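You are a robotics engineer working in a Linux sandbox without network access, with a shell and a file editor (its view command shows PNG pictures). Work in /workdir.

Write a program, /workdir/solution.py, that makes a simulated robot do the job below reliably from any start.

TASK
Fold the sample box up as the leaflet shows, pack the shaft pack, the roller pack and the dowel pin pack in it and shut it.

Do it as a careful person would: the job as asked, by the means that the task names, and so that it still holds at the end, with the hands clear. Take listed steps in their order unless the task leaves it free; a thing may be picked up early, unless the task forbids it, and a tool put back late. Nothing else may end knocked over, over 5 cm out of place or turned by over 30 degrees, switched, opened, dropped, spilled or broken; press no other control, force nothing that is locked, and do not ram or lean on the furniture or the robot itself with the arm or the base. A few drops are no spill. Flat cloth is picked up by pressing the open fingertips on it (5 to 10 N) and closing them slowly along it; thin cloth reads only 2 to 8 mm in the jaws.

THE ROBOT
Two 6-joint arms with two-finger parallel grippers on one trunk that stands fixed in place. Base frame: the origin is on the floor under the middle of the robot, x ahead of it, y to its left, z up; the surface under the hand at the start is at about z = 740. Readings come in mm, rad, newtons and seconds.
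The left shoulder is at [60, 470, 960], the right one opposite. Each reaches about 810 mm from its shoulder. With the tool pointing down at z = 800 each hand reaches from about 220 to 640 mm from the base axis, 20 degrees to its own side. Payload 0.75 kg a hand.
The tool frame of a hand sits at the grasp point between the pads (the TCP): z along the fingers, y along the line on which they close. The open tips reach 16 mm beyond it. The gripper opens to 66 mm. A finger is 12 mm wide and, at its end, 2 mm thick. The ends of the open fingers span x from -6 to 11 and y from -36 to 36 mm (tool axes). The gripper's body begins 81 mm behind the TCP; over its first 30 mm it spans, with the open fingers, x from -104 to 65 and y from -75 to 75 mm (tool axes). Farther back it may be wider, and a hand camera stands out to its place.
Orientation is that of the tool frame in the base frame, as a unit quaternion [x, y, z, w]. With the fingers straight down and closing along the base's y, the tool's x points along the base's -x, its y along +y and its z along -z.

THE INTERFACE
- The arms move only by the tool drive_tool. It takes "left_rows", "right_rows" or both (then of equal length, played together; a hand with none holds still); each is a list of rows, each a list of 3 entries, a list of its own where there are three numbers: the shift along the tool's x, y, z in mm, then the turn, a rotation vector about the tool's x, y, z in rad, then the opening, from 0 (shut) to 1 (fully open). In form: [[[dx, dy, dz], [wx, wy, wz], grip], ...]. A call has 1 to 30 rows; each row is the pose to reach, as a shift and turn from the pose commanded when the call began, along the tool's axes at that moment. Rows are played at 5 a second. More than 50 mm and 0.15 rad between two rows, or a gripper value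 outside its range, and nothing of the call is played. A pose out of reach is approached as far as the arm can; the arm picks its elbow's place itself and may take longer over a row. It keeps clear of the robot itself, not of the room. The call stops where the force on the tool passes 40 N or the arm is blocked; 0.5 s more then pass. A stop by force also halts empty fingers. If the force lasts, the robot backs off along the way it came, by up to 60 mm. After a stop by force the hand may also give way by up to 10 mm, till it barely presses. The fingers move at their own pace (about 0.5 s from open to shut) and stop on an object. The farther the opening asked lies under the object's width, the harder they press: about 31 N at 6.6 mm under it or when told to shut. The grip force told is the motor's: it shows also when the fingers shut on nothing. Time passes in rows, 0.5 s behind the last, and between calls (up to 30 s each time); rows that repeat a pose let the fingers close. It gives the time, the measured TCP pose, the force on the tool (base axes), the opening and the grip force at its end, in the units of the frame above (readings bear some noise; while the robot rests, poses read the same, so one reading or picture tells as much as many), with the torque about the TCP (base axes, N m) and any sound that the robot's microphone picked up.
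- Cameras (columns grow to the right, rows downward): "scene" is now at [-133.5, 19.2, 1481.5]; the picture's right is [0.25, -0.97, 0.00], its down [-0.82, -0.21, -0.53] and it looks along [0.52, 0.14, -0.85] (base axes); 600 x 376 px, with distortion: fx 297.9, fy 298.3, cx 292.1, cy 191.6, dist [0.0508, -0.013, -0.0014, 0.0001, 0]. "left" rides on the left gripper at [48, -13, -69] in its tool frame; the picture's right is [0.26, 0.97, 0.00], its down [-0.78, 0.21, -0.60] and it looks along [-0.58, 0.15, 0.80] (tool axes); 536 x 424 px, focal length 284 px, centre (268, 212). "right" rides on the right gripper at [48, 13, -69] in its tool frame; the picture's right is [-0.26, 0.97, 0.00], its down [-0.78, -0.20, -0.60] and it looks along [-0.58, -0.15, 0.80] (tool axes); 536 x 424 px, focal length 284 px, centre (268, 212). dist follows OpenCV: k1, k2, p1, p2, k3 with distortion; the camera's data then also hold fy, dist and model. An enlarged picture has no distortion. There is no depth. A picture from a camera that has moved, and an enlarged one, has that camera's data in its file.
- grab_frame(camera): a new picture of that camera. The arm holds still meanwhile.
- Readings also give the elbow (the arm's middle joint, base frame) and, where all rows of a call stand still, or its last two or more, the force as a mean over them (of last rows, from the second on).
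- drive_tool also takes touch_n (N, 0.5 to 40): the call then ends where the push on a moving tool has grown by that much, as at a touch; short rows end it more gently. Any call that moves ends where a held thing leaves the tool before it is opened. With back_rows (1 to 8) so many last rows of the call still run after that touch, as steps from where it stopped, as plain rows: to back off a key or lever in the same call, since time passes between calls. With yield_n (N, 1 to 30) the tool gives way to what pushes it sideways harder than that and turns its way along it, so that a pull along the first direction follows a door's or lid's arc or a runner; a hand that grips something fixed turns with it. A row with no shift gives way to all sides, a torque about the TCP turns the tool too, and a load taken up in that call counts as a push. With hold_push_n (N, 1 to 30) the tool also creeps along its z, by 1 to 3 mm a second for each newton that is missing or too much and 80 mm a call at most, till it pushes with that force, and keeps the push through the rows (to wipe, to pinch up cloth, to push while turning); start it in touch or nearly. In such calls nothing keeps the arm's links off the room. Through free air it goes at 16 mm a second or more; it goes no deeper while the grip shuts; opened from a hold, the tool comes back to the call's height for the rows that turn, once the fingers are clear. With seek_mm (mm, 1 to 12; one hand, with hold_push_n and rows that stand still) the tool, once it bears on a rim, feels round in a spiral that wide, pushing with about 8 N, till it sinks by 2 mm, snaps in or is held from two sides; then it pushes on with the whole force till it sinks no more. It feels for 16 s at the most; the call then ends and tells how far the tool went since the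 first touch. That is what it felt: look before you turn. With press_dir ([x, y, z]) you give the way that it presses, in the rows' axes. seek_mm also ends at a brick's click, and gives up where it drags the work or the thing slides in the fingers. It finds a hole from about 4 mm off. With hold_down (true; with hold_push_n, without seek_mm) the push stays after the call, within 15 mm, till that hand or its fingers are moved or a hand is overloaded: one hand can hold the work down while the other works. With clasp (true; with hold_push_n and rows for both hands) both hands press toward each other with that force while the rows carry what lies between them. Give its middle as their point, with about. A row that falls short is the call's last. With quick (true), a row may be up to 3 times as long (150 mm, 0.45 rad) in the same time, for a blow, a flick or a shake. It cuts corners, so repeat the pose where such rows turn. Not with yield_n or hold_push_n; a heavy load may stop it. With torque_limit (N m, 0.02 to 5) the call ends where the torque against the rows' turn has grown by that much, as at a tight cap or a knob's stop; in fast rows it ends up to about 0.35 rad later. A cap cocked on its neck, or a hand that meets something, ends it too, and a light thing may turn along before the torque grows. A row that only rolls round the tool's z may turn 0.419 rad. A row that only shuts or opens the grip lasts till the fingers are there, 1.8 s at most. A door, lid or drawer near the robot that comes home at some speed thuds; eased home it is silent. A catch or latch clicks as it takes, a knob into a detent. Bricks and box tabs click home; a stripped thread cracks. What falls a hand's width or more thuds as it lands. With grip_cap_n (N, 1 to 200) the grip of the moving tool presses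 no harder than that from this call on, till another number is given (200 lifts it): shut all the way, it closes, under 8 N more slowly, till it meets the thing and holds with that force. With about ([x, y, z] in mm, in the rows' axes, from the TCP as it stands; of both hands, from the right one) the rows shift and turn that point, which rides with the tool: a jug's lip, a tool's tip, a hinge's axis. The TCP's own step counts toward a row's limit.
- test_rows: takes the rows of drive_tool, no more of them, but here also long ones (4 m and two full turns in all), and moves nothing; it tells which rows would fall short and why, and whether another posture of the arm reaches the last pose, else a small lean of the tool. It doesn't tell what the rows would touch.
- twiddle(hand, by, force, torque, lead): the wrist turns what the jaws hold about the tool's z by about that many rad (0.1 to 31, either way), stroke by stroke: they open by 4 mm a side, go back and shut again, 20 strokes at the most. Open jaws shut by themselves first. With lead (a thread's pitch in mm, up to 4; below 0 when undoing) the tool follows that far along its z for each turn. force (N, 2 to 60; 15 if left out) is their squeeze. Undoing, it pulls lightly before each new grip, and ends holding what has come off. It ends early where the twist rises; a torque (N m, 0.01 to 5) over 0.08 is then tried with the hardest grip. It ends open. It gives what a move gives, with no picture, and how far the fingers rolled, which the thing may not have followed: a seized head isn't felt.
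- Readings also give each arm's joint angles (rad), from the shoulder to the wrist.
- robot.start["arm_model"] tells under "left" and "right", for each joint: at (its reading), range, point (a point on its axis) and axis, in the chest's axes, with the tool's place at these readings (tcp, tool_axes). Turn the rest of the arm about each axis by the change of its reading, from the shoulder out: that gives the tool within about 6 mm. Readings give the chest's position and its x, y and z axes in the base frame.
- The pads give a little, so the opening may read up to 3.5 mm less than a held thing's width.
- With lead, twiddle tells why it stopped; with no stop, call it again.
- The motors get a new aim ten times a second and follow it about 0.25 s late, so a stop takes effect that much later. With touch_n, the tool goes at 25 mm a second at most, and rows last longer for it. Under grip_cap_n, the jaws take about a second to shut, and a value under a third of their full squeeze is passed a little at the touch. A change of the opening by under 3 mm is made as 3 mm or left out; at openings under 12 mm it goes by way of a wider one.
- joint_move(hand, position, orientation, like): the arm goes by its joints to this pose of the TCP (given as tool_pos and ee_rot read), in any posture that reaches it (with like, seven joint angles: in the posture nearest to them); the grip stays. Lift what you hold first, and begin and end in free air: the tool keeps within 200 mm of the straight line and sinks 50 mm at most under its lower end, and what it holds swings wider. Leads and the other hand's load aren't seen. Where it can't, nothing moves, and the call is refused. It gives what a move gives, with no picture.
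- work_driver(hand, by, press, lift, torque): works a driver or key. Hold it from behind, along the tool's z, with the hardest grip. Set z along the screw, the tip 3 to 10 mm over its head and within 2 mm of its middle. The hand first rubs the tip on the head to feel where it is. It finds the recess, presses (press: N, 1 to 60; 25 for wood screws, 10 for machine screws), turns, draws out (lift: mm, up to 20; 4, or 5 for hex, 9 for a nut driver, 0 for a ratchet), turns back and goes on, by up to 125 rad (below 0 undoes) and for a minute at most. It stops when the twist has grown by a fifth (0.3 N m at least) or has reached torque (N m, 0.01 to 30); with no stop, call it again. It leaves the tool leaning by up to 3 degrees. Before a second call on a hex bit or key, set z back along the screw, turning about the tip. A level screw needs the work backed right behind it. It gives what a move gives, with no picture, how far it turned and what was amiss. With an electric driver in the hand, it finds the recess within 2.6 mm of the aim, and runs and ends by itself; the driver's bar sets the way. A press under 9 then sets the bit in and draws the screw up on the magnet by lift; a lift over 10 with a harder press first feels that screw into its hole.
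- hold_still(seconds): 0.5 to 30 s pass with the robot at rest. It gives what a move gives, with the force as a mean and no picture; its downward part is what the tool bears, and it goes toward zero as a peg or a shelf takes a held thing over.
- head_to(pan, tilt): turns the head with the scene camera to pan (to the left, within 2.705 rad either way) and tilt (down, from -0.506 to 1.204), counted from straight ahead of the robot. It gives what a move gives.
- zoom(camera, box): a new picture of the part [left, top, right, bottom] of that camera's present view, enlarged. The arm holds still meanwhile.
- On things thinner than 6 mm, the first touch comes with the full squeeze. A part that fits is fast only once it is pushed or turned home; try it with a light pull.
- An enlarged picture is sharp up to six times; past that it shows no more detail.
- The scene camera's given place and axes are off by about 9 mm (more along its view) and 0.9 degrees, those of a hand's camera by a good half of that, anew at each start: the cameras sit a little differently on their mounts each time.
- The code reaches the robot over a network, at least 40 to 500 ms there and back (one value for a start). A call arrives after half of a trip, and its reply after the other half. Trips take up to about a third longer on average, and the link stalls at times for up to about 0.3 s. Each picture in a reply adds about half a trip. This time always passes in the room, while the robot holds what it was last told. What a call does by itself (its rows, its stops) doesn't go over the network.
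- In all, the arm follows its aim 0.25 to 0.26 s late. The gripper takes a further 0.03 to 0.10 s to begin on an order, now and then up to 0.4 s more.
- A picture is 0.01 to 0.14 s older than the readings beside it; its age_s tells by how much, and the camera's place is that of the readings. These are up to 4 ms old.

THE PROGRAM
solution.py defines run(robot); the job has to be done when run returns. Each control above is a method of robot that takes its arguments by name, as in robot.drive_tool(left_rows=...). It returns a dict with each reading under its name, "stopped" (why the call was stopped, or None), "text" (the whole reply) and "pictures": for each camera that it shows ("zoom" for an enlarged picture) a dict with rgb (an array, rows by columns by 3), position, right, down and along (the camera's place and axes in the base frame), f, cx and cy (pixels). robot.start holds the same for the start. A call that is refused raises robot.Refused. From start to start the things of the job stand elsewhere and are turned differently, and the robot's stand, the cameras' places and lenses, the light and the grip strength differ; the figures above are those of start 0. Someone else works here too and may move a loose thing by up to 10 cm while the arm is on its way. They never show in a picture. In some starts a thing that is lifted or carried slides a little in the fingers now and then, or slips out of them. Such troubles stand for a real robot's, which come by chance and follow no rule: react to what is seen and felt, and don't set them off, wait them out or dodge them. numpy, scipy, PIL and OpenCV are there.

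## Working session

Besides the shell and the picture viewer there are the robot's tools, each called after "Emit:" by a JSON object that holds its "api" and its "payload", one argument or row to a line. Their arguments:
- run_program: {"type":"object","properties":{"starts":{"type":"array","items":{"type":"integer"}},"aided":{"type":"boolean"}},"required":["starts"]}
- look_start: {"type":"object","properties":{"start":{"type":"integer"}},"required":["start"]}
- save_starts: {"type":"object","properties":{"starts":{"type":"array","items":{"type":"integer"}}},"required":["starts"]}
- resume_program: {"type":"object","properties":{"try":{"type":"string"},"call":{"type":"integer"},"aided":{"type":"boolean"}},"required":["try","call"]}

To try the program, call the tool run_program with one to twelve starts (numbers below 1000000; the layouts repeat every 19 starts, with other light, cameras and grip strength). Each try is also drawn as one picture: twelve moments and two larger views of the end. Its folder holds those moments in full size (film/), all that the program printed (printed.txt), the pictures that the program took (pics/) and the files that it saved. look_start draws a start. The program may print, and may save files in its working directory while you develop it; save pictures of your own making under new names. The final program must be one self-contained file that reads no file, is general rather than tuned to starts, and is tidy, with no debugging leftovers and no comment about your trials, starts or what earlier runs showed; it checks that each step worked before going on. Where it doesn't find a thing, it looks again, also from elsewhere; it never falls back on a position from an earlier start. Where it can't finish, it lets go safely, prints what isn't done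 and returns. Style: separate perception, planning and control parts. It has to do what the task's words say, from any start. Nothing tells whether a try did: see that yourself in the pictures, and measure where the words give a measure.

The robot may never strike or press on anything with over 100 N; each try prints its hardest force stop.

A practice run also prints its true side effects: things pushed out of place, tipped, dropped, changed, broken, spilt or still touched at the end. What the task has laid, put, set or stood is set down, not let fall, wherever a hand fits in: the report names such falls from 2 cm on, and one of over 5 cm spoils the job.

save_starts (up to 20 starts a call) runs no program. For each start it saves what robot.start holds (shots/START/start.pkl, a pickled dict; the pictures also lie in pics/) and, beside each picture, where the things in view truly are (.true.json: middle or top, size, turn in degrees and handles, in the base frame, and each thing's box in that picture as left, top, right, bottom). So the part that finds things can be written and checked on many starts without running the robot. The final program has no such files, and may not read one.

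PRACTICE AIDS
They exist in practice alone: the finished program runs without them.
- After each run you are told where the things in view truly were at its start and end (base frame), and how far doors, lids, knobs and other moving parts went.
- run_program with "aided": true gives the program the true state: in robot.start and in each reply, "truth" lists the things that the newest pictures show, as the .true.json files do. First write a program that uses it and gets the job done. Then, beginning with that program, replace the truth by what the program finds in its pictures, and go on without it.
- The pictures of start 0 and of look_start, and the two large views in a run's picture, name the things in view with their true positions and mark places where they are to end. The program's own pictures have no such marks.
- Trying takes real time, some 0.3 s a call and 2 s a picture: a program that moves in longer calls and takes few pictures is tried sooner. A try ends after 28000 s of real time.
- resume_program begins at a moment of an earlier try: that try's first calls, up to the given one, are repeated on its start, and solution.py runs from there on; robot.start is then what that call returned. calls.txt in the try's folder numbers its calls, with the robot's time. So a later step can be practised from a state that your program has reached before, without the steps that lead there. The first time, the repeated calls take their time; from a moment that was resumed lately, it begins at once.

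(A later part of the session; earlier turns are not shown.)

```bash
cd /workdir && cat src/eyes.py src/control.py src/dev.py
```

```text
class Eyes:
    """Takes pictures and brings the world up to date with them."""

    PACK_AREAS = (cuboid(200, 640, -400, 130, TABLE, TABLE), cuboid(200, 700, -600, -130, TABLE, TABLE), cuboid(200, 700, -150, 350, TABLE, TABLE))

    def __init__(self, robot, world, control):
        self.robot, self.world, self.control, self.scene = robot, world, control, None

    def picture(self, name, box=None):
        """A new picture, with the parts that the robot itself hides marked."""
        reply = self.robot.zoom(camera=name, box=box) if box else self.robot.grab_frame(camera=name)
        cam = Camera(reply["pictures"]["zoom" if box else name])
        if name in HANDS:
            cam.hand, cam.q = name, self.control.arms[name].q.copy()
        to_camera = inv(self.world.camera(cam))
        for hand, arm in self.control.arms.items():
            tool = to_camera @ self.control.tool(hand)
            grow = cam.f[0] * (0.035 if hand == name else 0.012)
            for side in (1, -1):
                cam.block(apply(tool, finger_corners(side, arm.width)), grow)
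            if hand != name:
                for body in HAND_BODY:
                    cam.block(apply(tool, body), grow)
                elbow, wrist = forward(hand, arm.q)[1][2:4]
                for link in ((SHOULDER[hand], elbow), (elbow, wrist)):
                    cam.block(apply(to_camera, np.vstack([end + cuboid(-32, 32, -32, 32, -32, 32) for end in link])), grow)
        if name == "scene":
            cam.block(apply(to_camera, TRUNK_PLATE), 3)
        return cam

    def overview(self):
        self.scene = self.picture("scene")
        return TopView(self.scene, self.world.camera(self.scene))

    def close_up(self, points):
        """An enlarged scene picture that takes in these points."""
        px, size = self.scene.project(points, self.world.camera(self.scene)), self.scene.size
        half = size / 2 * np.clip(((px.max(0) - px.min(0) + 16) / size).max(), 0.2, 1.0)
        middle = np.clip((px.max(0) + px.min(0)) / 2, half, size - half)
        return self.picture("scene", [int(c) for c in (*(middle - half), *(middle + half))])

    def box_picture(self, name):
        if name in HANDS:
            return self.picture(name)
        frames = fold(self.world.angles())
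        return self.close_up(np.vstack([apply(self.world.box() @ frames[n], p.corners) for n, p in PANELS.items()]))

    def see_box(self, name, **doubts):
        """Fits the box in a new picture. doubts gives, for creases that may stand anywhere, the angles to try first."""
        W, cam = self.world, self.box_picture(name)
        before = W.x.copy(), W.P.copy()
        for crease, candidates in doubts.items():
            W.expect(**{crease: (W.likeliest(cam, crease, candidates), 5)})
        if W.see_box(cam):
            return True
        W.x, W.P = before
        return False

    def find_box(self, spread=40):
        """Looks for the box all over the table, turned by up to spread degrees from where it was thought to be."""
        W, known = self.world, self.world.box()
        near = known[:2, 3] if known[0, 3] > 0 else np.array([400.0, 0.0])
        found, score = self.overview().find_box(W.angles(), near, yaw_of(known) + np.arange(-spread, spread, 2.5))
        if score < 0.3:
            return False
        mm, angle = gap(found, known)
        if mm > 12 or angle > 0.09:
            W.place(found, 14, 3)
        return self.see_box("scene")

    def see_room(self):
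        view = self.overview()
        self.world.leaflet, self.world.table_end = view.find_leaflet(), view.find_table_end()

    def note_pack(self, cam, name):
        """Looks for a pack in a picture. Walls of the box that stand before its last known place may hide part of it."""
        W, blocked = self.world, cam.blocked.copy()
        T, known = W.camera(cam), W.packs.get(name)
        for panel, frame in fold(W.angles()).items():
            frame = W.box() @ frame
            if known and abs(frame[2, 2]) < 0.7 and apply(inv(frame), [T[:3, 3], known.pose[:3, 3]])[:, 2].prod() < 0:
                cam.block(apply(inv(T) @ frame, PANELS[panel].corners), 2)
        pack = find_pack(cam, T, name, W.floor)
        cam.blocked = blocked
        if pack and pack.seen > 0.25:
            W.packs[name] = pack
            return pack
        return None

    def see_packs(self, names):
        """Looks for packs with the scene camera; gives those that it didn't find."""
        for area in self.PACK_AREAS:
            if names:
                cam = self.close_up(area)
                names = [name for name in names if not self.note_pack(cam, name)]
        return names


class Stopped(Exception):
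    """A step can't go on: a move ended early, or a check failed."""


STIFFNESS = np.array([43.0, 265.0, 227.0, 120.0, 120.0, 10.4])


class Step:
    """A point of a path: the tool's pose, the opening (mm) and the force (N) it exerts at a tool point. None keeps what was."""

    def __init__(self, pose=None, width=None, force=None, at=None):
        self.pose, self.width, self.force, self.at = pose, width, force, at

    def after(self, before):
        return Step(*(b if a is None else a for a, b in zip(vars(self).values(), vars(before).values())))

    def toward(self, other, t):
        force, at = ((1 - t) * np.asarray(a, float) + t * np.asarray(b, float) for a, b in ((self.force, other.force), (self.at, other.at)))
        return Step(blend(self.pose, other.pose, t), other.width, force, at)


def joints_near(hand, T, near):
    """Of the two wrist postures for a pose, the one nearer to the given joint angles."""
    q = joints_for(hand, T)
    if q is None:
        return None
    other = q * [1, 1, 1, 1, -1, 1] - np.array([0, 0, 0, 1, 0, 1]) * np.copysign(math.pi, q)
    return min((q, other), key=lambda c: np.abs(c - near)[3:].sum())


def lag(q, way):
    """How far the joints rest from their command, by friction and weight, after moving this way (-1 to 1 each)."""
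    upper, fore = UPPER * math.sin(q[1] + CRANK), FORE * math.sin(q[1] + q[2])
    hand = WRIST * (math.sin(q[1] + q[2]) * math.cos(q[4]) + math.cos(q[1] + q[2]) * math.sin(q[4]) * math.cos(q[3]))
    rising = np.array([-0.07, 0.38, -0.15, -0.30, -0.22, -0.22])
    falling = np.array([0.13, 2.05 + 0.004 * (upper + fore - 500), 0.75 + 0.0035 * (fore + hand - 300), 0.05, 0.25, 0.25])
    return np.radians(rising * (1 + way) + falling * (1 - way)) / 2


class Arm:
    """What is known of one arm: its readings and its last command."""

    def __init__(self, hand):
        self.hand = hand
        self.way, self.trim = np.zeros(6), np.zeros(6)
        self.q = self.read = self.width = self.force = self.command = self.step = self.wanted = self.driven = None

    def take(self, reply):
        h = self.hand
        self.q = np.delete(np.array(reply[h + "_joint angles"], float), 2)
        self.read = pose(forward(h, self.q)[0][:3, :3], reply[h + "_tool_pos"])
        self.width = reply[h + "_width"]
        self.force = np.array(reply.get(h + "_mean force", reply[h + "_ft_force"]))


class Control:
    """Moves the hands along true poses, making up for joint offsets, friction and the joints' give."""

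    def __init__(self, robot, world):
        self.robot, self.world, self.carrying, self.clicks = robot, world, False, 0
        self.arms = {h: Arm(h) for h in HANDS}
        self.take(robot.start)
        for hand in HANDS:
            self.restart(hand, OPEN)

    def take(self, reply):
        self.reply = reply
        self.clicks += str(reply.get("heard")).count("click")
        for arm in self.arms.values():
            arm.take(reply)

    def call(self, control, **arguments):
        try:
            self.take(control(**arguments))
        except self.robot.Refused as refusal:
            raise Stopped(str(refusal)) from None

    def restart(self, hand, width):
        """Takes the measured pose for the commanded one, as the robot does after a stop."""
        arm = self.arms[hand]
        arm.command, arm.wanted, arm.driven, arm.trim = arm.read.copy(), arm.q.copy(), arm.q.copy(), np.zeros(6)
        arm.step = Step(self.tool(hand), width, np.zeros(3), (0, 0, TIP))

    def tool(self, hand):
        arm = self.arms[hand]
        return self.world.tool(hand, arm.q, arm.read)

    def goal(self, hand):
        return self.arms[hand].step.pose

    def miss(self, hand):
        """How far the fingertips are from where they should be."""
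        return apply(self.tool(hand), (0, 0, TIP)) - apply(self.goal(hand), (0, 0, TIP))

    def readings_for(self, hand, T, near=None):
        q = joints_for(hand, T) if near is None else joints_near(hand, T, near)
        if q is None:
            raise Stopped(f"the {hand} hand can't reach {np.round(T[:3, 3])}")
        return q - self.world.joint_error(hand, q)

    def jump(self, hand, T):
        """Goes to a pose by the joints, through free air."""
        arm = self.arms[hand]
        q = self.readings_for(hand, T)
        way = np.clip((q - arm.q) / 0.01, -1, 1)
        C = forward(hand, q - lag(q, way))[0]
        self.call(self.robot.joint_move, hand=hand, position=C[:3, 3].tolist(), like=np.insert(q, 2, 0).tolist(),
                  orientation=Rotation.from_matrix(C[:3, :3]).as_quat().tolist())
        if self.reply["stopped"]:
            self.restart(hand, arm.step.width)
            raise Stopped(self.reply["stopped"])
        arm.command, arm.wanted, arm.driven, arm.way, arm.trim = C, q, q, way, np.zeros(6)
        arm.step = Step(T, force=np.zeros(3)).after(arm.step)

    def go(self, hand, *path, **options):
        self.play({hand: path}, **options)

    def settle(self, hand, within=2.0, tries=3, level=False):
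        """Adds to the command what the joints fall short by, until the fingertips are in place (level: at any height)."""
        arm = self.arms[hand]
        for _ in range(tries):
            miss = self.miss(hand) * (1, 1, not level)
            if np.linalg.norm(miss) < within:
                break
            error = self.readings_for(hand, shift(-miss) @ self.tool(hand) if level else self.goal(hand), arm.q) - arm.q
            sticky = np.array([False, True, True, False, False, False])
            beyond = error * arm.way < 0
            clear = np.abs(error) > np.radians(np.where(sticky & beyond, 0.25, 0.05))
            arm.trim = arm.trim + error * (clear & ~(sticky & beyond))
            arm.way = np.where(clear, np.sign(error), arm.way)
            self.go(hand, Step(), hold=1, trimmed=True)

    def play(self, paths, step=30.0, spin=0.11, hold=0, trimmed=False, wary=False, **options):
        """Plays paths (poses or Steps) for one hand or both; step and spin are the most that a row moves.

        The joints' friction shows as force, so after a first force stop the rest is tried once more, slowly."""
        rows = self.rows(paths, step, spin, hold, trimmed)
        for first in range(0, len(next(iter(rows.values()))), 30):
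            chunk = {h: r[first:first + 30] for h, r in rows.items()}
            arguments = {}
            for h, part in chunk.items():
                moves = [(inv(self.arms[h].command) @ row["command"], row["step"].width / OPEN) for row in part]
                arguments[h + "_rows"] = [[D[:3, 3].tolist(), rotvec(D[:3, :3]).tolist(), float(g)] for D, g in moves]
            self.call(self.robot.drive_tool, **arguments, **options)
            for h, part in chunk.items():
                vars(self.arms[h]).update(part[-1])
            trouble = self.reply["stopped"] or next((v for k, v in self.reply.items() if "out of reach" in k), None)
            if trouble:
                for h in chunk:
                    self.restart(h, self.arms[h].step.width)
                row, short = re.search(r"row (\d+)", trouble), re.search(r"short by ([\d.]+) mm", trouble)
                strained = "passed its limit" in trouble and not wary
                harmless = ("left the tool" in trouble and not self.carrying) or (short and float(short.group(1)) < 8)
                if row is None or not (strained or harmless):
                    raise Stopped(trouble)
                done = first + int(row.group(1)) - strained
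                rest = {h: [row["step"] for row in r[done:]] for h, r in rows.items()}
                if rest[h]:
                    return self.play(rest, min(step, 6.0) if strained else step, spin, wary=wary or strained, **options)
                for h, r in rows.items():
                    self.arms[h].step = r[-1]["step"]
                return

    def rows(self, paths, step, spin, hold, trimmed):
        now = {h: self.arms[h].step for h in paths}
        dense = {h: [] for h in paths}
        for i in range(max(len(p) for p in paths.values())):
            entries = {h: p[min(i, len(p) - 1)] for h, p in paths.items()}
            then = {h: (e if isinstance(e, Step) else Step(e)).after(now[h]) for h, e in entries.items()}
            sizes = [(*gap(now[h].pose, then[h].pose), np.linalg.norm(np.subtract(now[h].force, then[h].force))) for h in paths]
            count = max(1, math.ceil(np.max(np.array(sizes) / (step, spin, 5.0)) - 1e-6))
            for h in paths:
                dense[h] += [now[h].toward(then[h], k / count) for k in range(1, count + 1)]
            now = then
        rows = {h: [] for h in paths}
        for h in paths:
            arm = self.arms[h]
            q, last, way = arm.wanted, arm.driven, arm.way
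            for k, s in enumerate(dense[h] + dense[h][-1:] * hold):
                q = self.readings_for(h, s.pose, q)
                trim = arm.trim * (1.0 if trimmed else max(0.0, 1 - (k + 1) / min(3, len(dense[h]))))
                driven = q + levers(h, q, s.at) @ s.force / STIFFNESS
                way = np.clip(way + (driven - last) / math.radians(0.08), -1, 1)
                rows[h].append(dict(command=forward(h, driven + trim - lag(q, way))[0], step=s, wanted=q, driven=driven, way=way, trim=trim))
                last = driven
        for h in paths:
            commands = [self.arms[h].command] + [row["command"] for row in rows[h]]
            if (np.array([gap(a, b) for a, b in zip(commands, commands[1:])]) > (48.0, 0.147)).any():
                if spin < 0.02:
                    raise Stopped(f"the {h} wrist would have to swing round")
                return self.rows(paths, step * 0.75, spin * 0.75, hold, trimmed)
        return rows

import pickle, time, builtins, base64, zlib, traceback, sys, os
_f=open('log.txt','w')
def log(*a,**k): builtins.print(*a,**k,file=_f,flush=True)
np.set_printoptions(suppress=True,linewidth=200,precision=1)
TN={'left side':'sideL','right side':'sideR','left front ear':'earFL','right front ear':'earFR','left back ear':'earBL','right back ear':'earBR','front wall':'front','wall top':'top','inner wall':'inner','back wall':'back','lid':'lid','lid flap':'flap','left lid wing':'wingL','right lid wing':'wingR'}
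class Spy:
    def __init__(s,robot): s.r=robot; s.n=0; s.start=robot.start; s.Refused=robot.Refused; s.truth={}; s.fresh={}; s.t=0; s.note(robot.start)
    def note(s,r):
        s.t=r.get('clock',s.t)
        if r.get('pictures'):
            s.pic=r['pictures']
            if r.get('truth'): s.fresh={t['name'].replace('sample box ',''):t for t in r['truth']}; s.truth.update(s.fresh)
    def __getattr__(s,name):
        def f(**kw):
            try: r=getattr(s.r,name)(**kw)
            except Exception as e: log('   REFUSED',s.n,name,e); raise
            finally: s.n+=1
            s.note(r)
            ex=[(k,v) for k,v in r.items() if not k.startswith(('left_','right_','text','truth','chest','head','pictures','stopped','clock','left joints','right joints','stops so far','taken'))]
            if r.get('stopped'): ex.append(r['stopped'])
            if ex and name not in('zoom','test_rows'): log('   EXTRA',s.n,ex)
            return r
        return f
    def angles(s): return {TN[k]:v['now'] for k,v in s.fresh.items() if k in TN and 'now' in v}
    def tell(s):
        b=s.fresh.get('sample box',{})
        return f"{b.get('centre')} {b.get('yaw')} {b.get('tilt')} "+' '.join(f"{k}={v:.0f}" for k,v in s.angles().items() if abs(v)>0.5)
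def felt(C,h):
    a=C.arms[h]; qc=joints_near(h,a.command,a.q)
    if qc is None: return np.zeros(3)
    tau=(qc+lag(a.q,a.way)-a.q)*STIFFNESS; w=1/np.array([0.12,1.5,1.0,0.4,0.4,0.1])
    return np.linalg.lstsq(levers(h,a.q,a.step.at)*w[:,None],tau*w,rcond=None)[0]
def caller():
    f=sys._getframe(2)
    while f.f_code.co_name in('go','settle','g','play','travel','approach','wedge','press','rise','look','see_box','inspect'): f=f.f_back
    return f'{f.f_code.co_name}:{f.f_lineno}'
def show(C,tag,*hands):
    for h in hands or HANDS:
        a=C.arms[h];T=C.tool(h);Bi=inv(C.world.box());R=Bi[:3,:3]
        log(f"   .{C.robot.n} {tag} {h[0]} tip={apply(Bi@T,[0,0,TIP])} d={R@C.miss(h)} f={R@felt(C,h)} w={a.width}")
def draw_fit(cam,T,angles,name=None,up=1):
    im=cv2.resize(cam.rgb,None,fx=up,fy=up,interpolation=cv2.INTER_CUBIC).copy()
    fr=fold(angles); idx,flat=visible_rim(cam,T,fr)
    if len(idx):
        for p in rim_pixels(cam,T,fr,idx,flat): cv2.circle(im,tuple(np.round((p+0.5)*up-0.5).astype(int).tolist()),1,(0,255,0),-1)
    cs,_=cv2.findContours(cv2.resize(cam.blocked,None,fx=up,fy=up),cv2.RETR_LIST,cv2.CHAIN_APPROX_SIMPLE); cv2.drawContours(im,cs,-1,(255,0,0),1)
    if name: cv2.imwrite(name,im[:,:,::-1])
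    return im
def world_state(W): return dict(vars(W),x=W.x.copy(),P=W.P.copy(),packs={n:dict(vars(p)) for n,p in W.packs.items()})
def set_world(W,st): vars(W).update(st); W.x=W.x.copy(); W.P=W.P.copy(); W.packs={n:Pack(**p) for n,p in st['packs'].items()}
def cam_state(cam): return {k:v for k,v in vars(cam).items() if k not in('smooth','brown')}
def cam_from(st):
    cam=Camera.__new__(Camera); vars(cam).update(st); cam.smooth=cv2.GaussianBlur(cam.rgb.astype(np.float32),(0,0),0.7); cam.brown=cam.smooth[...,0]-cam.smooth[...,2]; return cam
def wrap(cls,name):
    def deco(new):
        old=getattr(cls,name)
        def g(self,*a,**k): return new(old,self,*a,**k)
        setattr(cls,name,g)
    return deco
def instrument(spy):
    os.makedirs('d',exist_ok=True)
    @wrap(Control,'play')
    def g(old,C,paths,*a,**k):
        tag=caller()
        try: return old(C,paths,*a,**k)
        finally: show(C,tag,*paths)
    @wrap(Eyes,'picture')
    def g(old,E,*a,**k):
        cam=old(E,*a,**k); E.last=cam
        pickle.dump(dict(cam=cam_state(cam),world=world_state(E.world),truth=spy.fresh),open(f'd/{spy.n:04d}.pkl','wb'))
        return cam
    @wrap(World,'see_box')
    def g(old,W,cam):
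        fit=old(W,cam); t=spy.angles(); b=spy.fresh.get('sample box')
        draw_fit(cam,inv(W.box())@W.camera(cam),W.angles(),f'd/fit{spy.n:04d}.jpg')
        err=f"err={np.r_[W.x[:2]-b['centre'][:2],yaw_of(W.box())-b['yaw']]}" if b else ''
        log(f"  #{spy.n} t={spy.t:.0f} {caller()} {cam.hand or 'scene'}",'NOFIT' if fit is None else f"s={fit['score']:.2f} n={fit['count']:.0f} z={fit['surprise']:.0f}",np.r_[W.x[:2],yaw_of(W.box())],err,
            ' '.join(f"{k}={v:.0f}"+(f"~{W.sigma(k):.0f}" if W.sigma(k)>1.5 else '')+(f"/{t[k]:.0f}" if k in t and abs(t[k]-v)>2 else '') for k,v in W.angles().items() if abs(v)>1 or abs(t.get(k,0))>1))
        return fit
    @wrap(World,'likeliest')
    def g(old,W,cam,crease,*a,**k):
        r=old(W,cam,crease,*a,**k); log(f'  likeliest {crease} {r} /',spy.angles().get(crease)); return r
    @wrap(Eyes,'note_pack')
    def g(old,E,cam,name):
        p=old(E,cam,name); t=spy.fresh.get(name)
        log(f"  #{spy.n} {name} {cam.hand or 'scene'}",p and f"{np.r_[p.pose[:3,3],yaw_of(p.pose)]} m={p.match:.2f} seen={p.seen:.2f} h={p.size[2]}",
            (f"err={np.r_[p.pose[:2,3]-t['centre'][:2],(yaw_of(p.pose)-t['yaw']+90)%180-90]} z={t['centre'][2]}" if p else f"TRUE {t['centre']}") if t else '')
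        return p
    @wrap(Eyes,'see_room')
    def g(old,E):
        old(E); log('  room',E.world.leaflet if E.world.leaflet is None else E.world.leaflet.ravel(),E.world.table_end)
    @wrap(Room,'stand')
    def g(old,R,stages):
        T,st=old(R,stages); log('  stand',np.r_[T[:2,3],yaw_of(T)],st,round(R.ease(T,st))); return T,st
    for name in ('drag','carry','lift_edge','push_over','fold_ear','curl_front','fold_knee','roll_front','seat_front','press_front','raise_back','take_pack','put_pack','swing_lid','tuck_flap','leave_lid','hold'):
        def make(name):
            @wrap(Hands,name)
            def g(old,H,*a,**k):
                log(f'> {name}',*[np.r_[x[:3,3],bearing(-x[:,0]),np.degrees(np.arccos(np.clip(-x[2,2] if x[2,2]<0.9 else 1,-1,1)))] if isinstance(x,np.ndarray) else x for x in a],f'#{spy.n} t={spy.t:.0f}')
                r=old(H,*a,**k)
                if name in PEEK: spy.grab_frame(camera='scene'); log('  peek',spy.tell())
                if r is not None: log('  ->',r)
                return r
        make(name)
PEEK=()
def checkpoint(J,name):
    C=J.control
    st=dict(n=C.robot.n,name=name,world=world_state(J.world),arms={h:dict(vars(a),step=vars(a.step)) for h,a in C.arms.items()},clicks=C.clicks,held=J.hands.held,
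            job={k:v for k,v in vars(J).items() if k not in('robot','world','control','room','eyes','hands')},scene=J.eyes.scene and dict(cam_state(J.eyes.scene),rgb=np.zeros((1,1,3),np.uint8),blocked=None))
    pickle.dump(st,open(f'ck_{name}.pkl','wb')); log(f'== checkpoint {name} call {C.robot.n} t={C.robot.t}')
def restore(J,blob):
    st=pickle.loads(zlib.decompress(base64.b64decode(blob))); C=J.control
    set_world(J.world,st['world']); C.robot.n=st['n']; vars(J).update(st['job']); C.clicks=st['clicks']; J.hands.held=st['held']; J.eyes.scene=cam_from(st['scene'])
    for h,d in st['arms'].items(): vars(C.arms[h]).update(dict(d,step=Step(**d['step'])))
    return st['name']
def run_stages(robot,last=None):
    spy=Spy(robot); instrument(spy); J=Job(spy); done=restore(J,RESUME) if RESUME else None
    try:
        for f in J.steps().values():
            if done:
                if f.__name__==done: done=None
                continue
            J.attempt(f) if hasattr(J,'attempt') else f()
            checkpoint(J,f.__name__)
            if f.__name__==last: break
    except Exception:
        log(traceback.format_exc()); show(J.control,'fail')
    log('END',spy.t,spy.tell())
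```

```bash
cd /workdir && cat src/plan.py src/room.py
```

```text
def view_pose(target, R, height):
    """Tool pose with these axes whose camera looks at the target from this height above it."""
    look = R @ np.array([-0.58, 0, 0.8])
    return tool_at(target - look * height / max(-look[2], 0.3), R, (48, 0, -69))


def pressing(point, R):
    """Tool pose whose fingertips stand on a point with their lowest corners."""
    return tool_at(np.add(point, UP * (6 * abs(R[2, 0]) + abs(R[2, 1]))), R)


def raised(T, mm):
    return shift(0, 0, mm) @ T


def backed(T, mm):
    return T @ shift(0, 0, -mm)


def crease_frame(panel, along):
    """Frame on a crease of the flat blank, this far from its middle: x toward the free edge, z up."""
    p = PANELS[panel]
    out = np.cross(UP, p.axis)
    out = out * np.sign(out[:2] @ (p.outline.mean(0) - p.crease[:2]))
    return pose(np.column_stack([out, np.cross(UP, out), UP]), p.crease + np.abs(np.cross(UP, out)) * along)


def reach_of(panel):
    """Distance from a panel's crease to its free edge."""
    return float(apply(inv(crease_frame(panel, 0)), np.pad(PANELS[panel].outline, ((0, 0), (0, 1))))[:, 0].max())


def spoke(degrees):
    """Direction of a panel folded by this angle, in its crease frame."""
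    return np.array([math.cos(math.radians(degrees)), 0.0, math.sin(math.radians(degrees))])


class Fork:
    """The open hand astride a crease: the inner finger toward the base, the outer one toward the free edge."""

    def __init__(self, box, panel, along, azimuth, tilt=0.0):
        frame = crease_frame(panel, along)
        self.frame, self.R, self.length = box @ frame, frame[:3, :3].T @ aim(azimuth, tilt), reach_of(panel)
        self.side = np.sign(self.R[0, 1])

    def finger(self, which, width=OPEN):
        """Tool point of the inner (-1) or the outer (1) fingertip."""
        return np.array([6 * np.sign(round(-self.R[2, 0], 2)), which * self.side * width / 2, TIP])

    def pose(self, which, point, tilt=0.0, width=OPEN):
        """Tool pose with that fingertip at a point of the crease frame, turned about the crease by tilt."""
        return self.frame @ tool_at(point, rot(-Y_AXIS * math.radians(tilt)) @ self.R, self.finger(which, width))

    def direction(self, vector):
        return self.frame[:3, :3] @ vector


def under(length, angle):
    """The point of a panel's outer face at this distance from its crease."""
    return length * spoke(angle) - CARD / 2 * spoke(angle + 90)


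# How each panel is lifted and pushed over: the fork's place along the crease, its azimuth and its tilt.
LIFTS = {"sideR": (35, -90, 0), "sideL": (35, -90, 0), "inner": (0, 0, 0), "flap": (0, 0, 0), "wingR": (235, -90, 6), "wingL": (235, -90, 6)}
PUSHES = {"sideR": (55, -90, 18), "sideL": (55, -90, 18), "flap": (0, 0, 0), "wingR": (230, -90, 12), "wingL": (230, -90, 12)}
LIFT_PRESS, LIFT_DIP = 22.0, -2.9


def worker(panel):
    """The right hand works at the front of the box, the left one everywhere else."""
    return "right" if panel in ("front", "inner", "earFL", "earFR") else "left"


def lift_anchor(fork):
    return np.array([max(fork.length + 3.5 - OPEN, -15), 0, CARD / 2])


def lift_path(fork, anchor):
    """Turns the hand about the inner fingertip while the outer one, squeezing, carries the free edge up."""
    path = []
    spans = np.array([under(fork.length, a) for a in np.arange(-5, 130, 0.25)]) - anchor * (1, 0, 1)
    for tilt in np.linspace(LIFT_DIP, 36, 6)[1:]:
        width = spans[np.argmin(np.abs(spans @ spoke(tilt + 90) + 2))] @ spoke(tilt)
        path.append(Step(fork.pose(-1, anchor + UP * 2 * spoke(tilt)[2], tilt, width), width - 8, -LIFT_PRESS * UP, fork.finger(-1, width)))
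    return path


def peak_for(rest):
    """How far a crease has to be bent so that it springs back to this angle."""
    return (rest + 19) / 0.69


def rest_after(peak):
    return 0.69 * peak - 19


def push_point(length, angle, depth=12.0):
    """Where an upright fingertip has to be for a panel to lean on it at this angle."""
    if angle >= 90:
        return under(length - depth, angle)
    edge = under(length, angle)
    height = max(edge[2] - depth, 3.0)
    return np.array([edge[0] - 0.1 * (edge[2] - height), 0, height])


def push_over_path(fork, start, end):
    """The outer finger follows the free edge round the crease, and a little inside it."""
    path = [Step(fork.pose(1, push_point(fork.length, start) + 6 * X_AXIS), OPEN)]
    for a in np.linspace(start, end, int((end - start) / 9) + 2):
        push = 1.2 * (spoke(a + 90) if a > 90 else -X_AXIS)
        path.append(Step(fork.pose(1, push_point(fork.length, a)), force=fork.direction(push), at=fork.finger(1)))
    return path


EAR_TURN = ((43, 36, 66), (24, 45, 66), (2, 47, 66), (-16, 45, 66), (-32, 36, 66), (-43, 22, 66), (-48, 6, 66), (-48, -6, 66))
EAR_SWEEP = ((-8, 56, 30), (-22, 38, 36), (-32, 20, 46), (-38, 2, 52), (-39, -14, 52), (-37, -25, 48))


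def pushing(fork, finger, stations, force):
    """A path through stations (point, tilt, opening) on which that fingertip pushes ahead."""
    points = [s[0] for s in stations]
    pushes = [np.zeros(3)] + [force * unit(b - a) for a, b in zip(points, points[1:])]
    return [Step(fork.pose(finger, p, t, w), w, fork.direction(f), fork.finger(finger, w)) for (p, t, w), f in zip(stations, pushes)]


def ear_paths(box, ear, side_angle):
    """The outer fingertip turns an ear in, the inner one sweeps it on, and both pinch it against its side wall."""
    fork = Fork(box, PANELS[ear].parent, 0, 90 * SIDE[worker(ear)], 26)
    way = np.sign(fork.frame[:3, 1] @ box[:3, 1]) * (1 if "B" in ear else -1)

    def round_hinge(hinge, finger, stations):
        return pushing(fork, finger, [(hinge + (out, way * (78.5 + beyond), 0), 0, width) for out, beyond, width in stations], 1.0)

    sweep = round_hinge(51 * spoke(side_angle) - 20 * UP, -1, EAR_SWEEP)
    anchor = np.append(4.0, apply(inv(fork.frame) @ sweep[-1].pose, (0, 0, TIP))[1:])
    pinch = [Step(fork.pose(1, anchor, 0, w), w, np.zeros(3)) for w in np.linspace(OPEN, 16.5, 7)]
    return round_hinge(np.array([2.0, 0, 8]), 1, EAR_TURN), sweep, pinch


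def on_inner_wall(front, top, inner, distance):
    """A point on the inner wall's outer face for these three crease angles, in the front crease's frame."""
    return WALL * spoke(front) + 7 * spoke(front + top) + under(distance, front + top + inner)


def curl_path(fork):
    """The lower finger wedges under the inner wall's edge and takes the front wall part of the way up."""
    points = [np.array([118.0, 0, 0.5]), np.array([96.0, 0, 1.0])] + [under(85, a) for a in (12, 28, 42, 56, 64)]
    return pushing(fork, 1, [(p, -35, OPEN) for p in points], 0.8)


def knee_path(fork, front):
    """Folds the inner wall back onto the front wall. The shut fingers' overhanging face keeps the front wall down."""
    stations = []
    for angles, tilt in (((front, 0, 10), -8), ((front * 0.7, 6, 30), -4), ((front * 0.3, 10, 55), 0), ((0, 12, 85), 0), ((0, 12, 115), 0),
                         ((0, 12, 145), 0), ((0, 24, 157), 0)):
        face = max(sum(angles), 115 + tilt)
        stations.append((on_inner_wall(*angles, 50.5) - 16 * spoke(face) + 2 * spoke(face - 90), tilt, 3.0))
    return pushing(fork, -1, [(stations[0][0] + 12 * X_AXIS, -8, 3.0)] + stations, 1.0)


def roll_path(fork):
    """The outer finger wedges the front wall up and holds it there while the inner one rolls the inner wall down."""
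    stations = [(np.array([72.0, 0, 0.5]), -42, OPEN), (np.array([50.0, 0, 1.5]), -42, OPEN)]
    stations += [(under(r, a), tilt, OPEN) for a, r, tilt in ((22, 47, -44), (45, 48, -48), (65, 49, -48), (80, 47, -45), (88, 43, -42))]
    for top, inner, tilt in ((10, 85, -36), (25, 95, -27), (38, 102, -17), (52, 108, -8), (60, 110, -3)):
        point = on_inner_wall(89, top, inner, 39)
        width = (CARD / 2 - point[0]) / spoke(tilt)[0]
        stations.append((point + width * spoke(tilt), tilt, width))
    return pushing(fork, 1, stations, 0.8)


def seat_pose(box, v):
    """The shut fingers' edge on the front wall's top, leaning out of the way of the hand that holds the wall."""
    return box @ pressing((-72, v, 59), rot(-Y_AXIS * math.radians(28)) @ aim(-90, 6))


def back_path(fork):
    """The lower finger wedges under the flap and carries the lid up till the back wall stands."""
    points = [np.array([262.0, 0, 0.5]), np.array([236.0, 0, 1.0])] + [under(r, a) for r, a in ((218, 5), (203, 14), (195, 26))]
    points += [under(192, a) for a in np.linspace(38, 90, 5)]
    return pushing(fork, 1, [(p, -42, OPEN) for p in points], 0.5)


LID = 153.0
BEHIND, BEFORE = 1, -1


class Section:
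    """The hand working in an upright plane along the box's v axis, one finger above the other."""

    def __init__(self, box, end):
        self.box, self.end = box, end

    def pose(self, which, point, tilt, width):
        """Tool pose with the upper (1) or lower (-1) fingertip at (v, z), leaning in from its end of the box by tilt."""
        R = rot(-X_AXIS * self.end * math.radians(tilt)) @ aim(0, 0)
        return self.box @ tool_at((0, *point), R, self.finger(which, width))

    def finger(self, which, width):
        return np.array([0.0, -which * self.end * width / 2, TIP])

    def step(self, which, point, tilt, width, force=(0, 0)):
        return Step(self.pose(which, point, tilt, width), width, self.box[:3, :3] @ (0, *force), self.finger(which, width))


def on_lid(ajar, along, below):
    """(v, z) of a point of the lid, with the back wall upright and the lid this many degrees open."""
    c, s = math.cos(math.radians(ajar)), math.sin(math.radians(ajar))
    return np.array([HALF_V - along * c - below * s, WALL + CARD / 2 + along * s - below * c])


def swing_path(section):
    """The shut fingers lift the lid by its far end, then slide down it and spread till the lower one holds the back wall."""
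    def behind(radius, angle):
        return under(radius, angle)[::2] + (HALF_V, CARD / 2)

    path = [section.step(1, (HALF_V + 235, 22), 52, 0), section.step(1, (HALF_V + 192, 22), 52, 0)]
    path += [section.step(1, behind(r, a), tilt, 0) for r, a, tilt in ((188, 18, 54), (186, 34, 58), (184, 50, 62), (178, 65, 66), (160, 78, 70), (130, 85, 72))]
    return path + [section.step(-1, (HALF_V + 14, 48), 72, 55), section.step(-1, (HALF_V + 1.5, 42), 72, OPEN, (-3, 0))]


def lean_path(section, force):
    """The hand turns about the fingertip on the back wall, so that the upper one leans the lid over."""
    return [section.step(-1, (HALF_V + 1.5, 42), tilt, OPEN, (-force, 0)) for tilt in (64, 56, 49, 43)]


TUCK = ((34, -82, 122), (29, -81, 111), (28, -70, 103), (27, -60, 97), (27, -53, 94), (20, -55, 77), (14, -58, 63), (9, -61, 62))


def lid_touch(ajar):
    return on_lid(ajar, LID - 40, -CARD / 2)


def tuck_path(section):
    """The upper fingertip brings the lid down while the lower one keeps the flap bent well inside the front wall."""
    path = []
    for k, (ajar, *lower) in enumerate(TUCK):
        span = lid_touch(ajar) - lower
        path.append(section.step(-1, lower, math.degrees(math.atan2(span[1], span[0])), min(np.linalg.norm(span), OPEN), (float(k > 2), 0)))
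    return path


# Tool poses in the box frame.
HOLDS = {"base front": ("right", pressing((0, -60, CARD), aim(90, 40))), "base back": ("left", pressing((0, 52, CARD), aim(-90, 38))),
         "back wall": ("right", pressing((0, 102, CARD), aim(90, 39)))}
FRONT_GRIP = tool_at((0, -78, 28), aim(0, 0))
TOP_PRESS = pressing((0, -77.5, 57), aim(90, 0))

# Where the packs go: u, v and turn in the box frame.
BERTHS = {"shaft pack": (0, 46, 0), "roller pack": (-35, -14, 90), "dowel pin pack": (30, -14, 90)}


def berth(box, name):
    u, v, yaw = BERTHS[name]
    return box @ pose(rot(UP * math.radians(yaw)), (u, v, CARD))


def stage_poses():
    """For each stage of the work, the poses that the hands must be able to take: (hand, pose in the box frame, under load)."""
    box = np.eye(4)

    def along(hand, path, every):
        return [(hand, step.pose, False) for step in path[:-1:every] + path[-1:]]

    def lifting(panel):
        fork = Fork(box, panel, *LIFTS[panel])
        return [(worker(panel), T, True) for T in (fork.pose(-1, lift_anchor(fork), -1), lift_path(fork, lift_anchor(fork))[-1].pose)]

    def bending(panel, hold):
        return lifting(panel) + along("left", push_over_path(Fork(box, panel, *PUSHES[panel]), 15, 160), 9) + [(*HOLDS[hold], True)]

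    def ears(names, hold):
        return [p for ear in names for path in ear_paths(box, ear, 88) for p in along(worker(ear), path, 4)] + [(*HOLDS[hold], True)]

    front, behind = Fork(box, "front", 0, 0), Section(box, BEHIND)
    rolling = curl_path(front) + knee_path(front, 27) + roll_path(Fork(box, "front", 25, 0))
    return {"sideR": bending("sideR", "base front"), "sideL": bending("sideL", "base front"),
            "back ears": ears(("earBL", "earBR"), "base front"), "front ears": ears(("earFL", "earFR"), "base back"),
            "front": lifting("inner") + along("right", rolling, 3) + [("left", seat_pose(box, -78), True), (*HOLDS["base back"], True)],
            "back": lifting("flap") + along("left", back_path(Fork(box, "back", 0, 0)), 3),
            "wingR": bending("wingR", "back wall"), "wingL": bending("wingL", "back wall"), "flap": bending("flap", "back wall"),
            "packs": [("right", berth(box, name) @ tool_at(10 * UP, aim(0, 0)), True) for name in PACKS],
            "lid": along("left", swing_path(behind) + lean_path(behind, 0), 3) + along("right", tuck_path(Section(box, BEFORE)), 3)}


def surface(corners, count):
    """Points all over a six-sided body, its corners in the order that cuboid gives."""
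    t = np.linspace(0, 1, count)
    grid = np.array([(a, b, c) for a in t for b in t for c in t if {a, b, c} & {0, 1}])
    weights = np.prod(np.where(cuboid(0, 1, 0, 1, 0, 1) > 0, grid[:, None], 1 - grid[:, None]), axis=2)
    return weights @ corners


def finger_points(opening):
    corners = np.vstack([finger_corners(side, opening)[:12] for side in (1, -1)]).reshape(2, 3, 4, 3)
    return np.vstack([(1 - t) * corners[:, k] + t * corners[:, k + 1] for k in (0, 1) for t in np.linspace(0, 1, 8)]).reshape(-1, 3)


BODY_POINTS = np.vstack([surface(body, 3) for body in HAND_BODY])
BODY_SKIN = np.vstack([surface(body, 8) for body in HAND_BODY])
OPEN_FINGERS = finger_points(OPEN)


def grasps(pack):
    """Ways to take a pack across its width, as tool poses in its own frame, the plainest first."""
    ways = itertools.product(range(-48, 49, 8), (0, 10, -10, 20, -20), (0, 12, -12, 24, -24))
    for lean, cross, skew in sorted(ways, key=lambda way: np.abs(way) @ (1, 2.5, 1.5)):
        yield tool_at(UP * (0.38 * pack.size[2] + abs(cross) / 4), rot(X_AXIS * math.radians(cross)) @ aim(skew, lean))


def footprint(pack):
    """A pack's outline with room for the fingers, as OpenCV's turned rectangle."""
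    return tuple(pack.pose[:2, 3]), (pack.size[0] + 14, pack.size[1] + 30), yaw_of(pack.pose)


class Room:
    """Chooses poses that the arms can take and that keep clear of the trunk, the table, the leaflet and the packs."""

    def __init__(self, world):
        self.world, self.stages = world, stage_poses()

    def off_leaflet(self, points):
        """Distance of the nearest point from the leaflet, which leans back from its foot."""
        if self.world.leaflet is None:
            return np.inf
        a, b = self.world.leaflet
        along = unit(b - a)
        spots = points[:, :2] - (a + b) / 2
        ahead = spots @ (along[::-1] * [1, -1]) + 0.6 * (points[:, 2] - TABLE)
        return float(np.maximum(ahead, np.abs(spots @ along) - np.linalg.norm(b - a) / 2 - 15).min())

    def slack(self, hand, T, loaded=False):
        """About how many mm a pose lies inside all limits; negative beyond one."""
        reach = (572 if loaded else 590) - np.linalg.norm(T[:3, 3] - WRIST * T[:3, 2] - SHOULDER[hand])
        q = joints_for(hand, T)
        if q is None:
            return min(reach, -30.0)
        q = q - self.world.joint_error(hand, q)
        joints = 200 * min((q - LIMITS[:, 0]).min(), (LIMITS[:, 1] - q).min()) - (14 if loaded else 6)
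        body, as_read = apply(T, BODY_POINTS), apply(forward(hand, q)[0], BODY_POINTS)
        trunk = min(body[:, 0].min() - 150, np.maximum(as_read[:, 0] - (192 if loaded else 182), as_read[:, 2] - 880).min())
        wrist = 200 * min(2.6 - abs(q[5]), q[4] - 0.25)
        leaflet = self.off_leaflet(np.vstack([body, apply(T, [(0, y, TIP) for y in (-38, 38)])])) - 8
        return min(reach, joints, wrist, trunk, leaflet)

    def first(self, hand, poses, enough=5.0):
        """The first of these poses that the hand can take with ease, else the best of them."""
        return max(poses, key=lambda T: min(self.slack(hand, T), enough))

    def view(self, hand, target, R, height):
        """A pose from which the hand's camera sees the target; the tool leans and rises as far as it has to."""
        axis = np.cross(unit((target - SHOULDER[hand]) * (1, 1, 0)), UP)
        leans = [rot(axis * math.radians(a)) for a in (0, 10, -10, 20, -20, 30, -30, 40)]
        return self.first(hand, [view_pose(target, lean @ R, height + more) for lean in leans for more in (0, 40)])

    def survey_view(self, hand, swing, tilt, roll):
        """A view of the blank with the arm about as far out as in the work. The swing counts from the arm's own direction."""
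        poses = []
        for u, v in itertools.product((-40, 40), (-110, -30, 50, 130)):
            target = self.world.at(u, v)
            R = aim(bearing(target - SHOULDER[hand]) - SIDE[hand] * swing, tilt, -SIDE[hand] * roll)
            poses.append(self.view(hand, target, R, 205))
        return self.first(hand, sorted(poses, key=lambda T: abs(np.linalg.norm(T[:3, 3] - WRIST * T[:3, 2] - SHOULDER[hand]) - 440)), 50)

    def way_round(self, hand, start, end):
        """Poses from one to the other at an even height, on which the wrist turns the way that its joints allow."""
        first, last = joints_for(hand, start), joints_for(hand, end)
        return [pose(forward(hand, first + (last - first) * t)[0][:3, :3], blend(start, end, t)[:3, 3]) for t in np.linspace(0, 1, 7)[1:]]

    def lane(self):
        """The packs wait to the right of this y."""
        return max(-260.0, self.world.table_end + 58)

    def ease(self, box, stages):
        """The least slack in these stages of the work with the box at this pose."""
        card = np.vstack([apply(box @ frame, PANELS[name].corners) for name, frame in fold(self.world.angles()).items()])
        poses = [(hand, box @ T, loaded) for stage in stages for hand, T, loaded in self.stages[stage]]
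        fingers = np.vstack([apply(T, OPEN_FINGERS) for _, T, _ in poses])
        packs = [1.5 * pack.distance(fingers).min() - 6 for pack in self.world.packs.values() if pack.pose[1, 3] < self.lane() + 8]
        return min(card[:, 1].min() - self.lane() - 10, self.off_leaflet(card) - 8, *packs, *(self.slack(*p) for p in poses))

    def stand(self, stages):
        """Where the box should lie for the first of these stages and as many of the next as can be had there; also gives those."""
        best, served = None, stages[:1]
        for count in range(1, len(stages) + 1):
            def cost(p):
                box = on_table(*p)
                mm, angle = gap(box, self.world.box())
                return 0.01 * (mm + 150 * angle) - min(self.ease(box, stages[:count]), 16)

            start = np.array([380.0, 0.0, 0.0]) if best is None else best
            simplex = np.vstack([start, start + np.diag([25.0, 40.0, 6.0])])
            found = minimize(cost, start, method="Nelder-Mead", options=dict(initial_simplex=simplex, xatol=1.0, fatol=0.2)).x
            if best is not None and self.ease(on_table(*found), stages[:count]) < 8:
                break
            best, served = found, stages[:count]
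        return on_table(*best), served

    def drag_grips(self, start, goal):
        """Where the hands press on the blank (box frame) to drag it; the right one is left out where it can't follow."""
        def best(hand, grips):
            top = (-np.inf, None)
            for G in grips:
                merit = min(self.slack(hand, start @ G), self.slack(hand, goal @ G), 5)
                if merit > top[0]:
                    points = apply(G, np.vstack([OPEN_FINGERS, BODY_SKIN]))
                    top = max(top, (min(merit, card_distance(points[points[:, 2] > 20], self.world.angles()) - 10), G), key=lambda t: t[0])
            return top

        slack, right = best("right", [pressing((u, -140, CARD), aim(azimuth, tilt))
                                      for tilt in (22, 32, 42) for azimuth in (90, 65, 40) for u in (0, 35, -35)])
        _, left = best("left", [pressing((u, 190 if slack >= 0 else 60, CARD), aim(-90, tilt)) for tilt in (0, 15, 30) for u in (0, 25, -25, 50, -50)])
        return dict(left=left, right=right) if slack >= 0 else dict(left=left)

    def clearance(self, T, opening, name):
        """How far the hand stays from the table, the card and the packs other than the named one."""
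        W, points = self.world, apply(T, np.vstack([finger_points(opening), BODY_SKIN]))
        packs = [pack.distance(points).min() - 3 for other, pack in W.packs.items() if other != name]
        return min([points[:, 2].min() - TABLE, card_distance(apply(inv(W.box()), points), W.angles())] + packs)

    def transfer(self, name, goal):
        """Tool poses for taking a pack and for setting it down at the goal, and the opening to come down with."""
        pack, best = self.world.packs[name], (-np.inf, None)
        for G in grasps(pack):
            take = self.first("right", [pack.pose @ G @ turn(UP, flip) for flip in (0, 180)], 50)
            slack = self.slack("right", take) - 6
            if slack < 0:
                continue
            put = self.first("right", [goal @ turn(UP, flip) @ inv(pack.pose) @ take for flip in (0, 180)], 50)
            slack = min(slack, self.slack("right", put))
            for opening in np.minimum(pack.size[1] + np.array([42, 24, 14]), OPEN):
                merit = min(slack, self.clearance(take, opening, name) - 2, self.clearance(put, pack.size[1] + 8, name))
                if merit >= 0:
                    return take, put, opening
                best = max(best, (merit, (take, put, opening)), key=lambda b: b[0])
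        if best[0] < -8:
            raise Stopped(f"the {name} can't be reached")
        return best[1]

    def waits_well(self, pack):
        """Whether a pack lies in the lane, where upright fingers can take it."""
        upright = [pack.pose @ tool_at(10 * UP, aim(azimuth, 0)) for azimuth in (0, 180)]
        return pack.corners()[:, 1].max() < self.lane() + 8 and max(self.slack("right", T, True) for T in upright) >= 0

    def spots(self, pack):
        """Places in the lane for a pack, the nearest first."""
        spots = []
        for yaw, (depth, breadth) in ((0, pack.size[:2]), (90, pack.size[1::-1])):
            for y in np.arange(self.lane() - breadth / 2 - 2, self.world.table_end + max(24, 0.4 * breadth), -25)[:4]:
                spots += [Pack(on_table(x, y, yaw), pack.size) for x in np.arange(max(240 + depth / 2, 280), 560, 12)]
        return sorted(filter(self.waits_well, spots), key=lambda spot: gap(spot.pose, pack.pose)[0])

    def next_to_park(self):
        """The pack to move into the lane next and its place there, such that the others will find room too; None when all wait well."""
        packs = self.world.packs
        near_first = sorted(packs, key=lambda name: np.linalg.norm(packs[name].pose[:3, 3] - SHOULDER["right"]))
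        astray = [name for name in near_first if not self.waits_well(packs[name])]
        if not astray:
            return None
        spots = {name: self.spots(pack) for name, pack in packs.items()}

        def arrange(lying, names):
            if not names:
                return []
            for spot in spots[names[0]]:
                if not any(cv2.rotatedRectangleIntersection(footprint(spot), footprint(p))[0] for n, p in lying.items() if n != names[0]):
                    rest = arrange({**lying, names[0]: spot}, names[1:])
                    if rest is not None:
                        return [(names[0], spot.pose)] + rest
            return None

        for names in (astray, *itertools.permutations(near_first)):
            moves = arrange(packs, names)
            if moves:
                return moves[0]
        raise Stopped("there is no room to put the packs aside")
```

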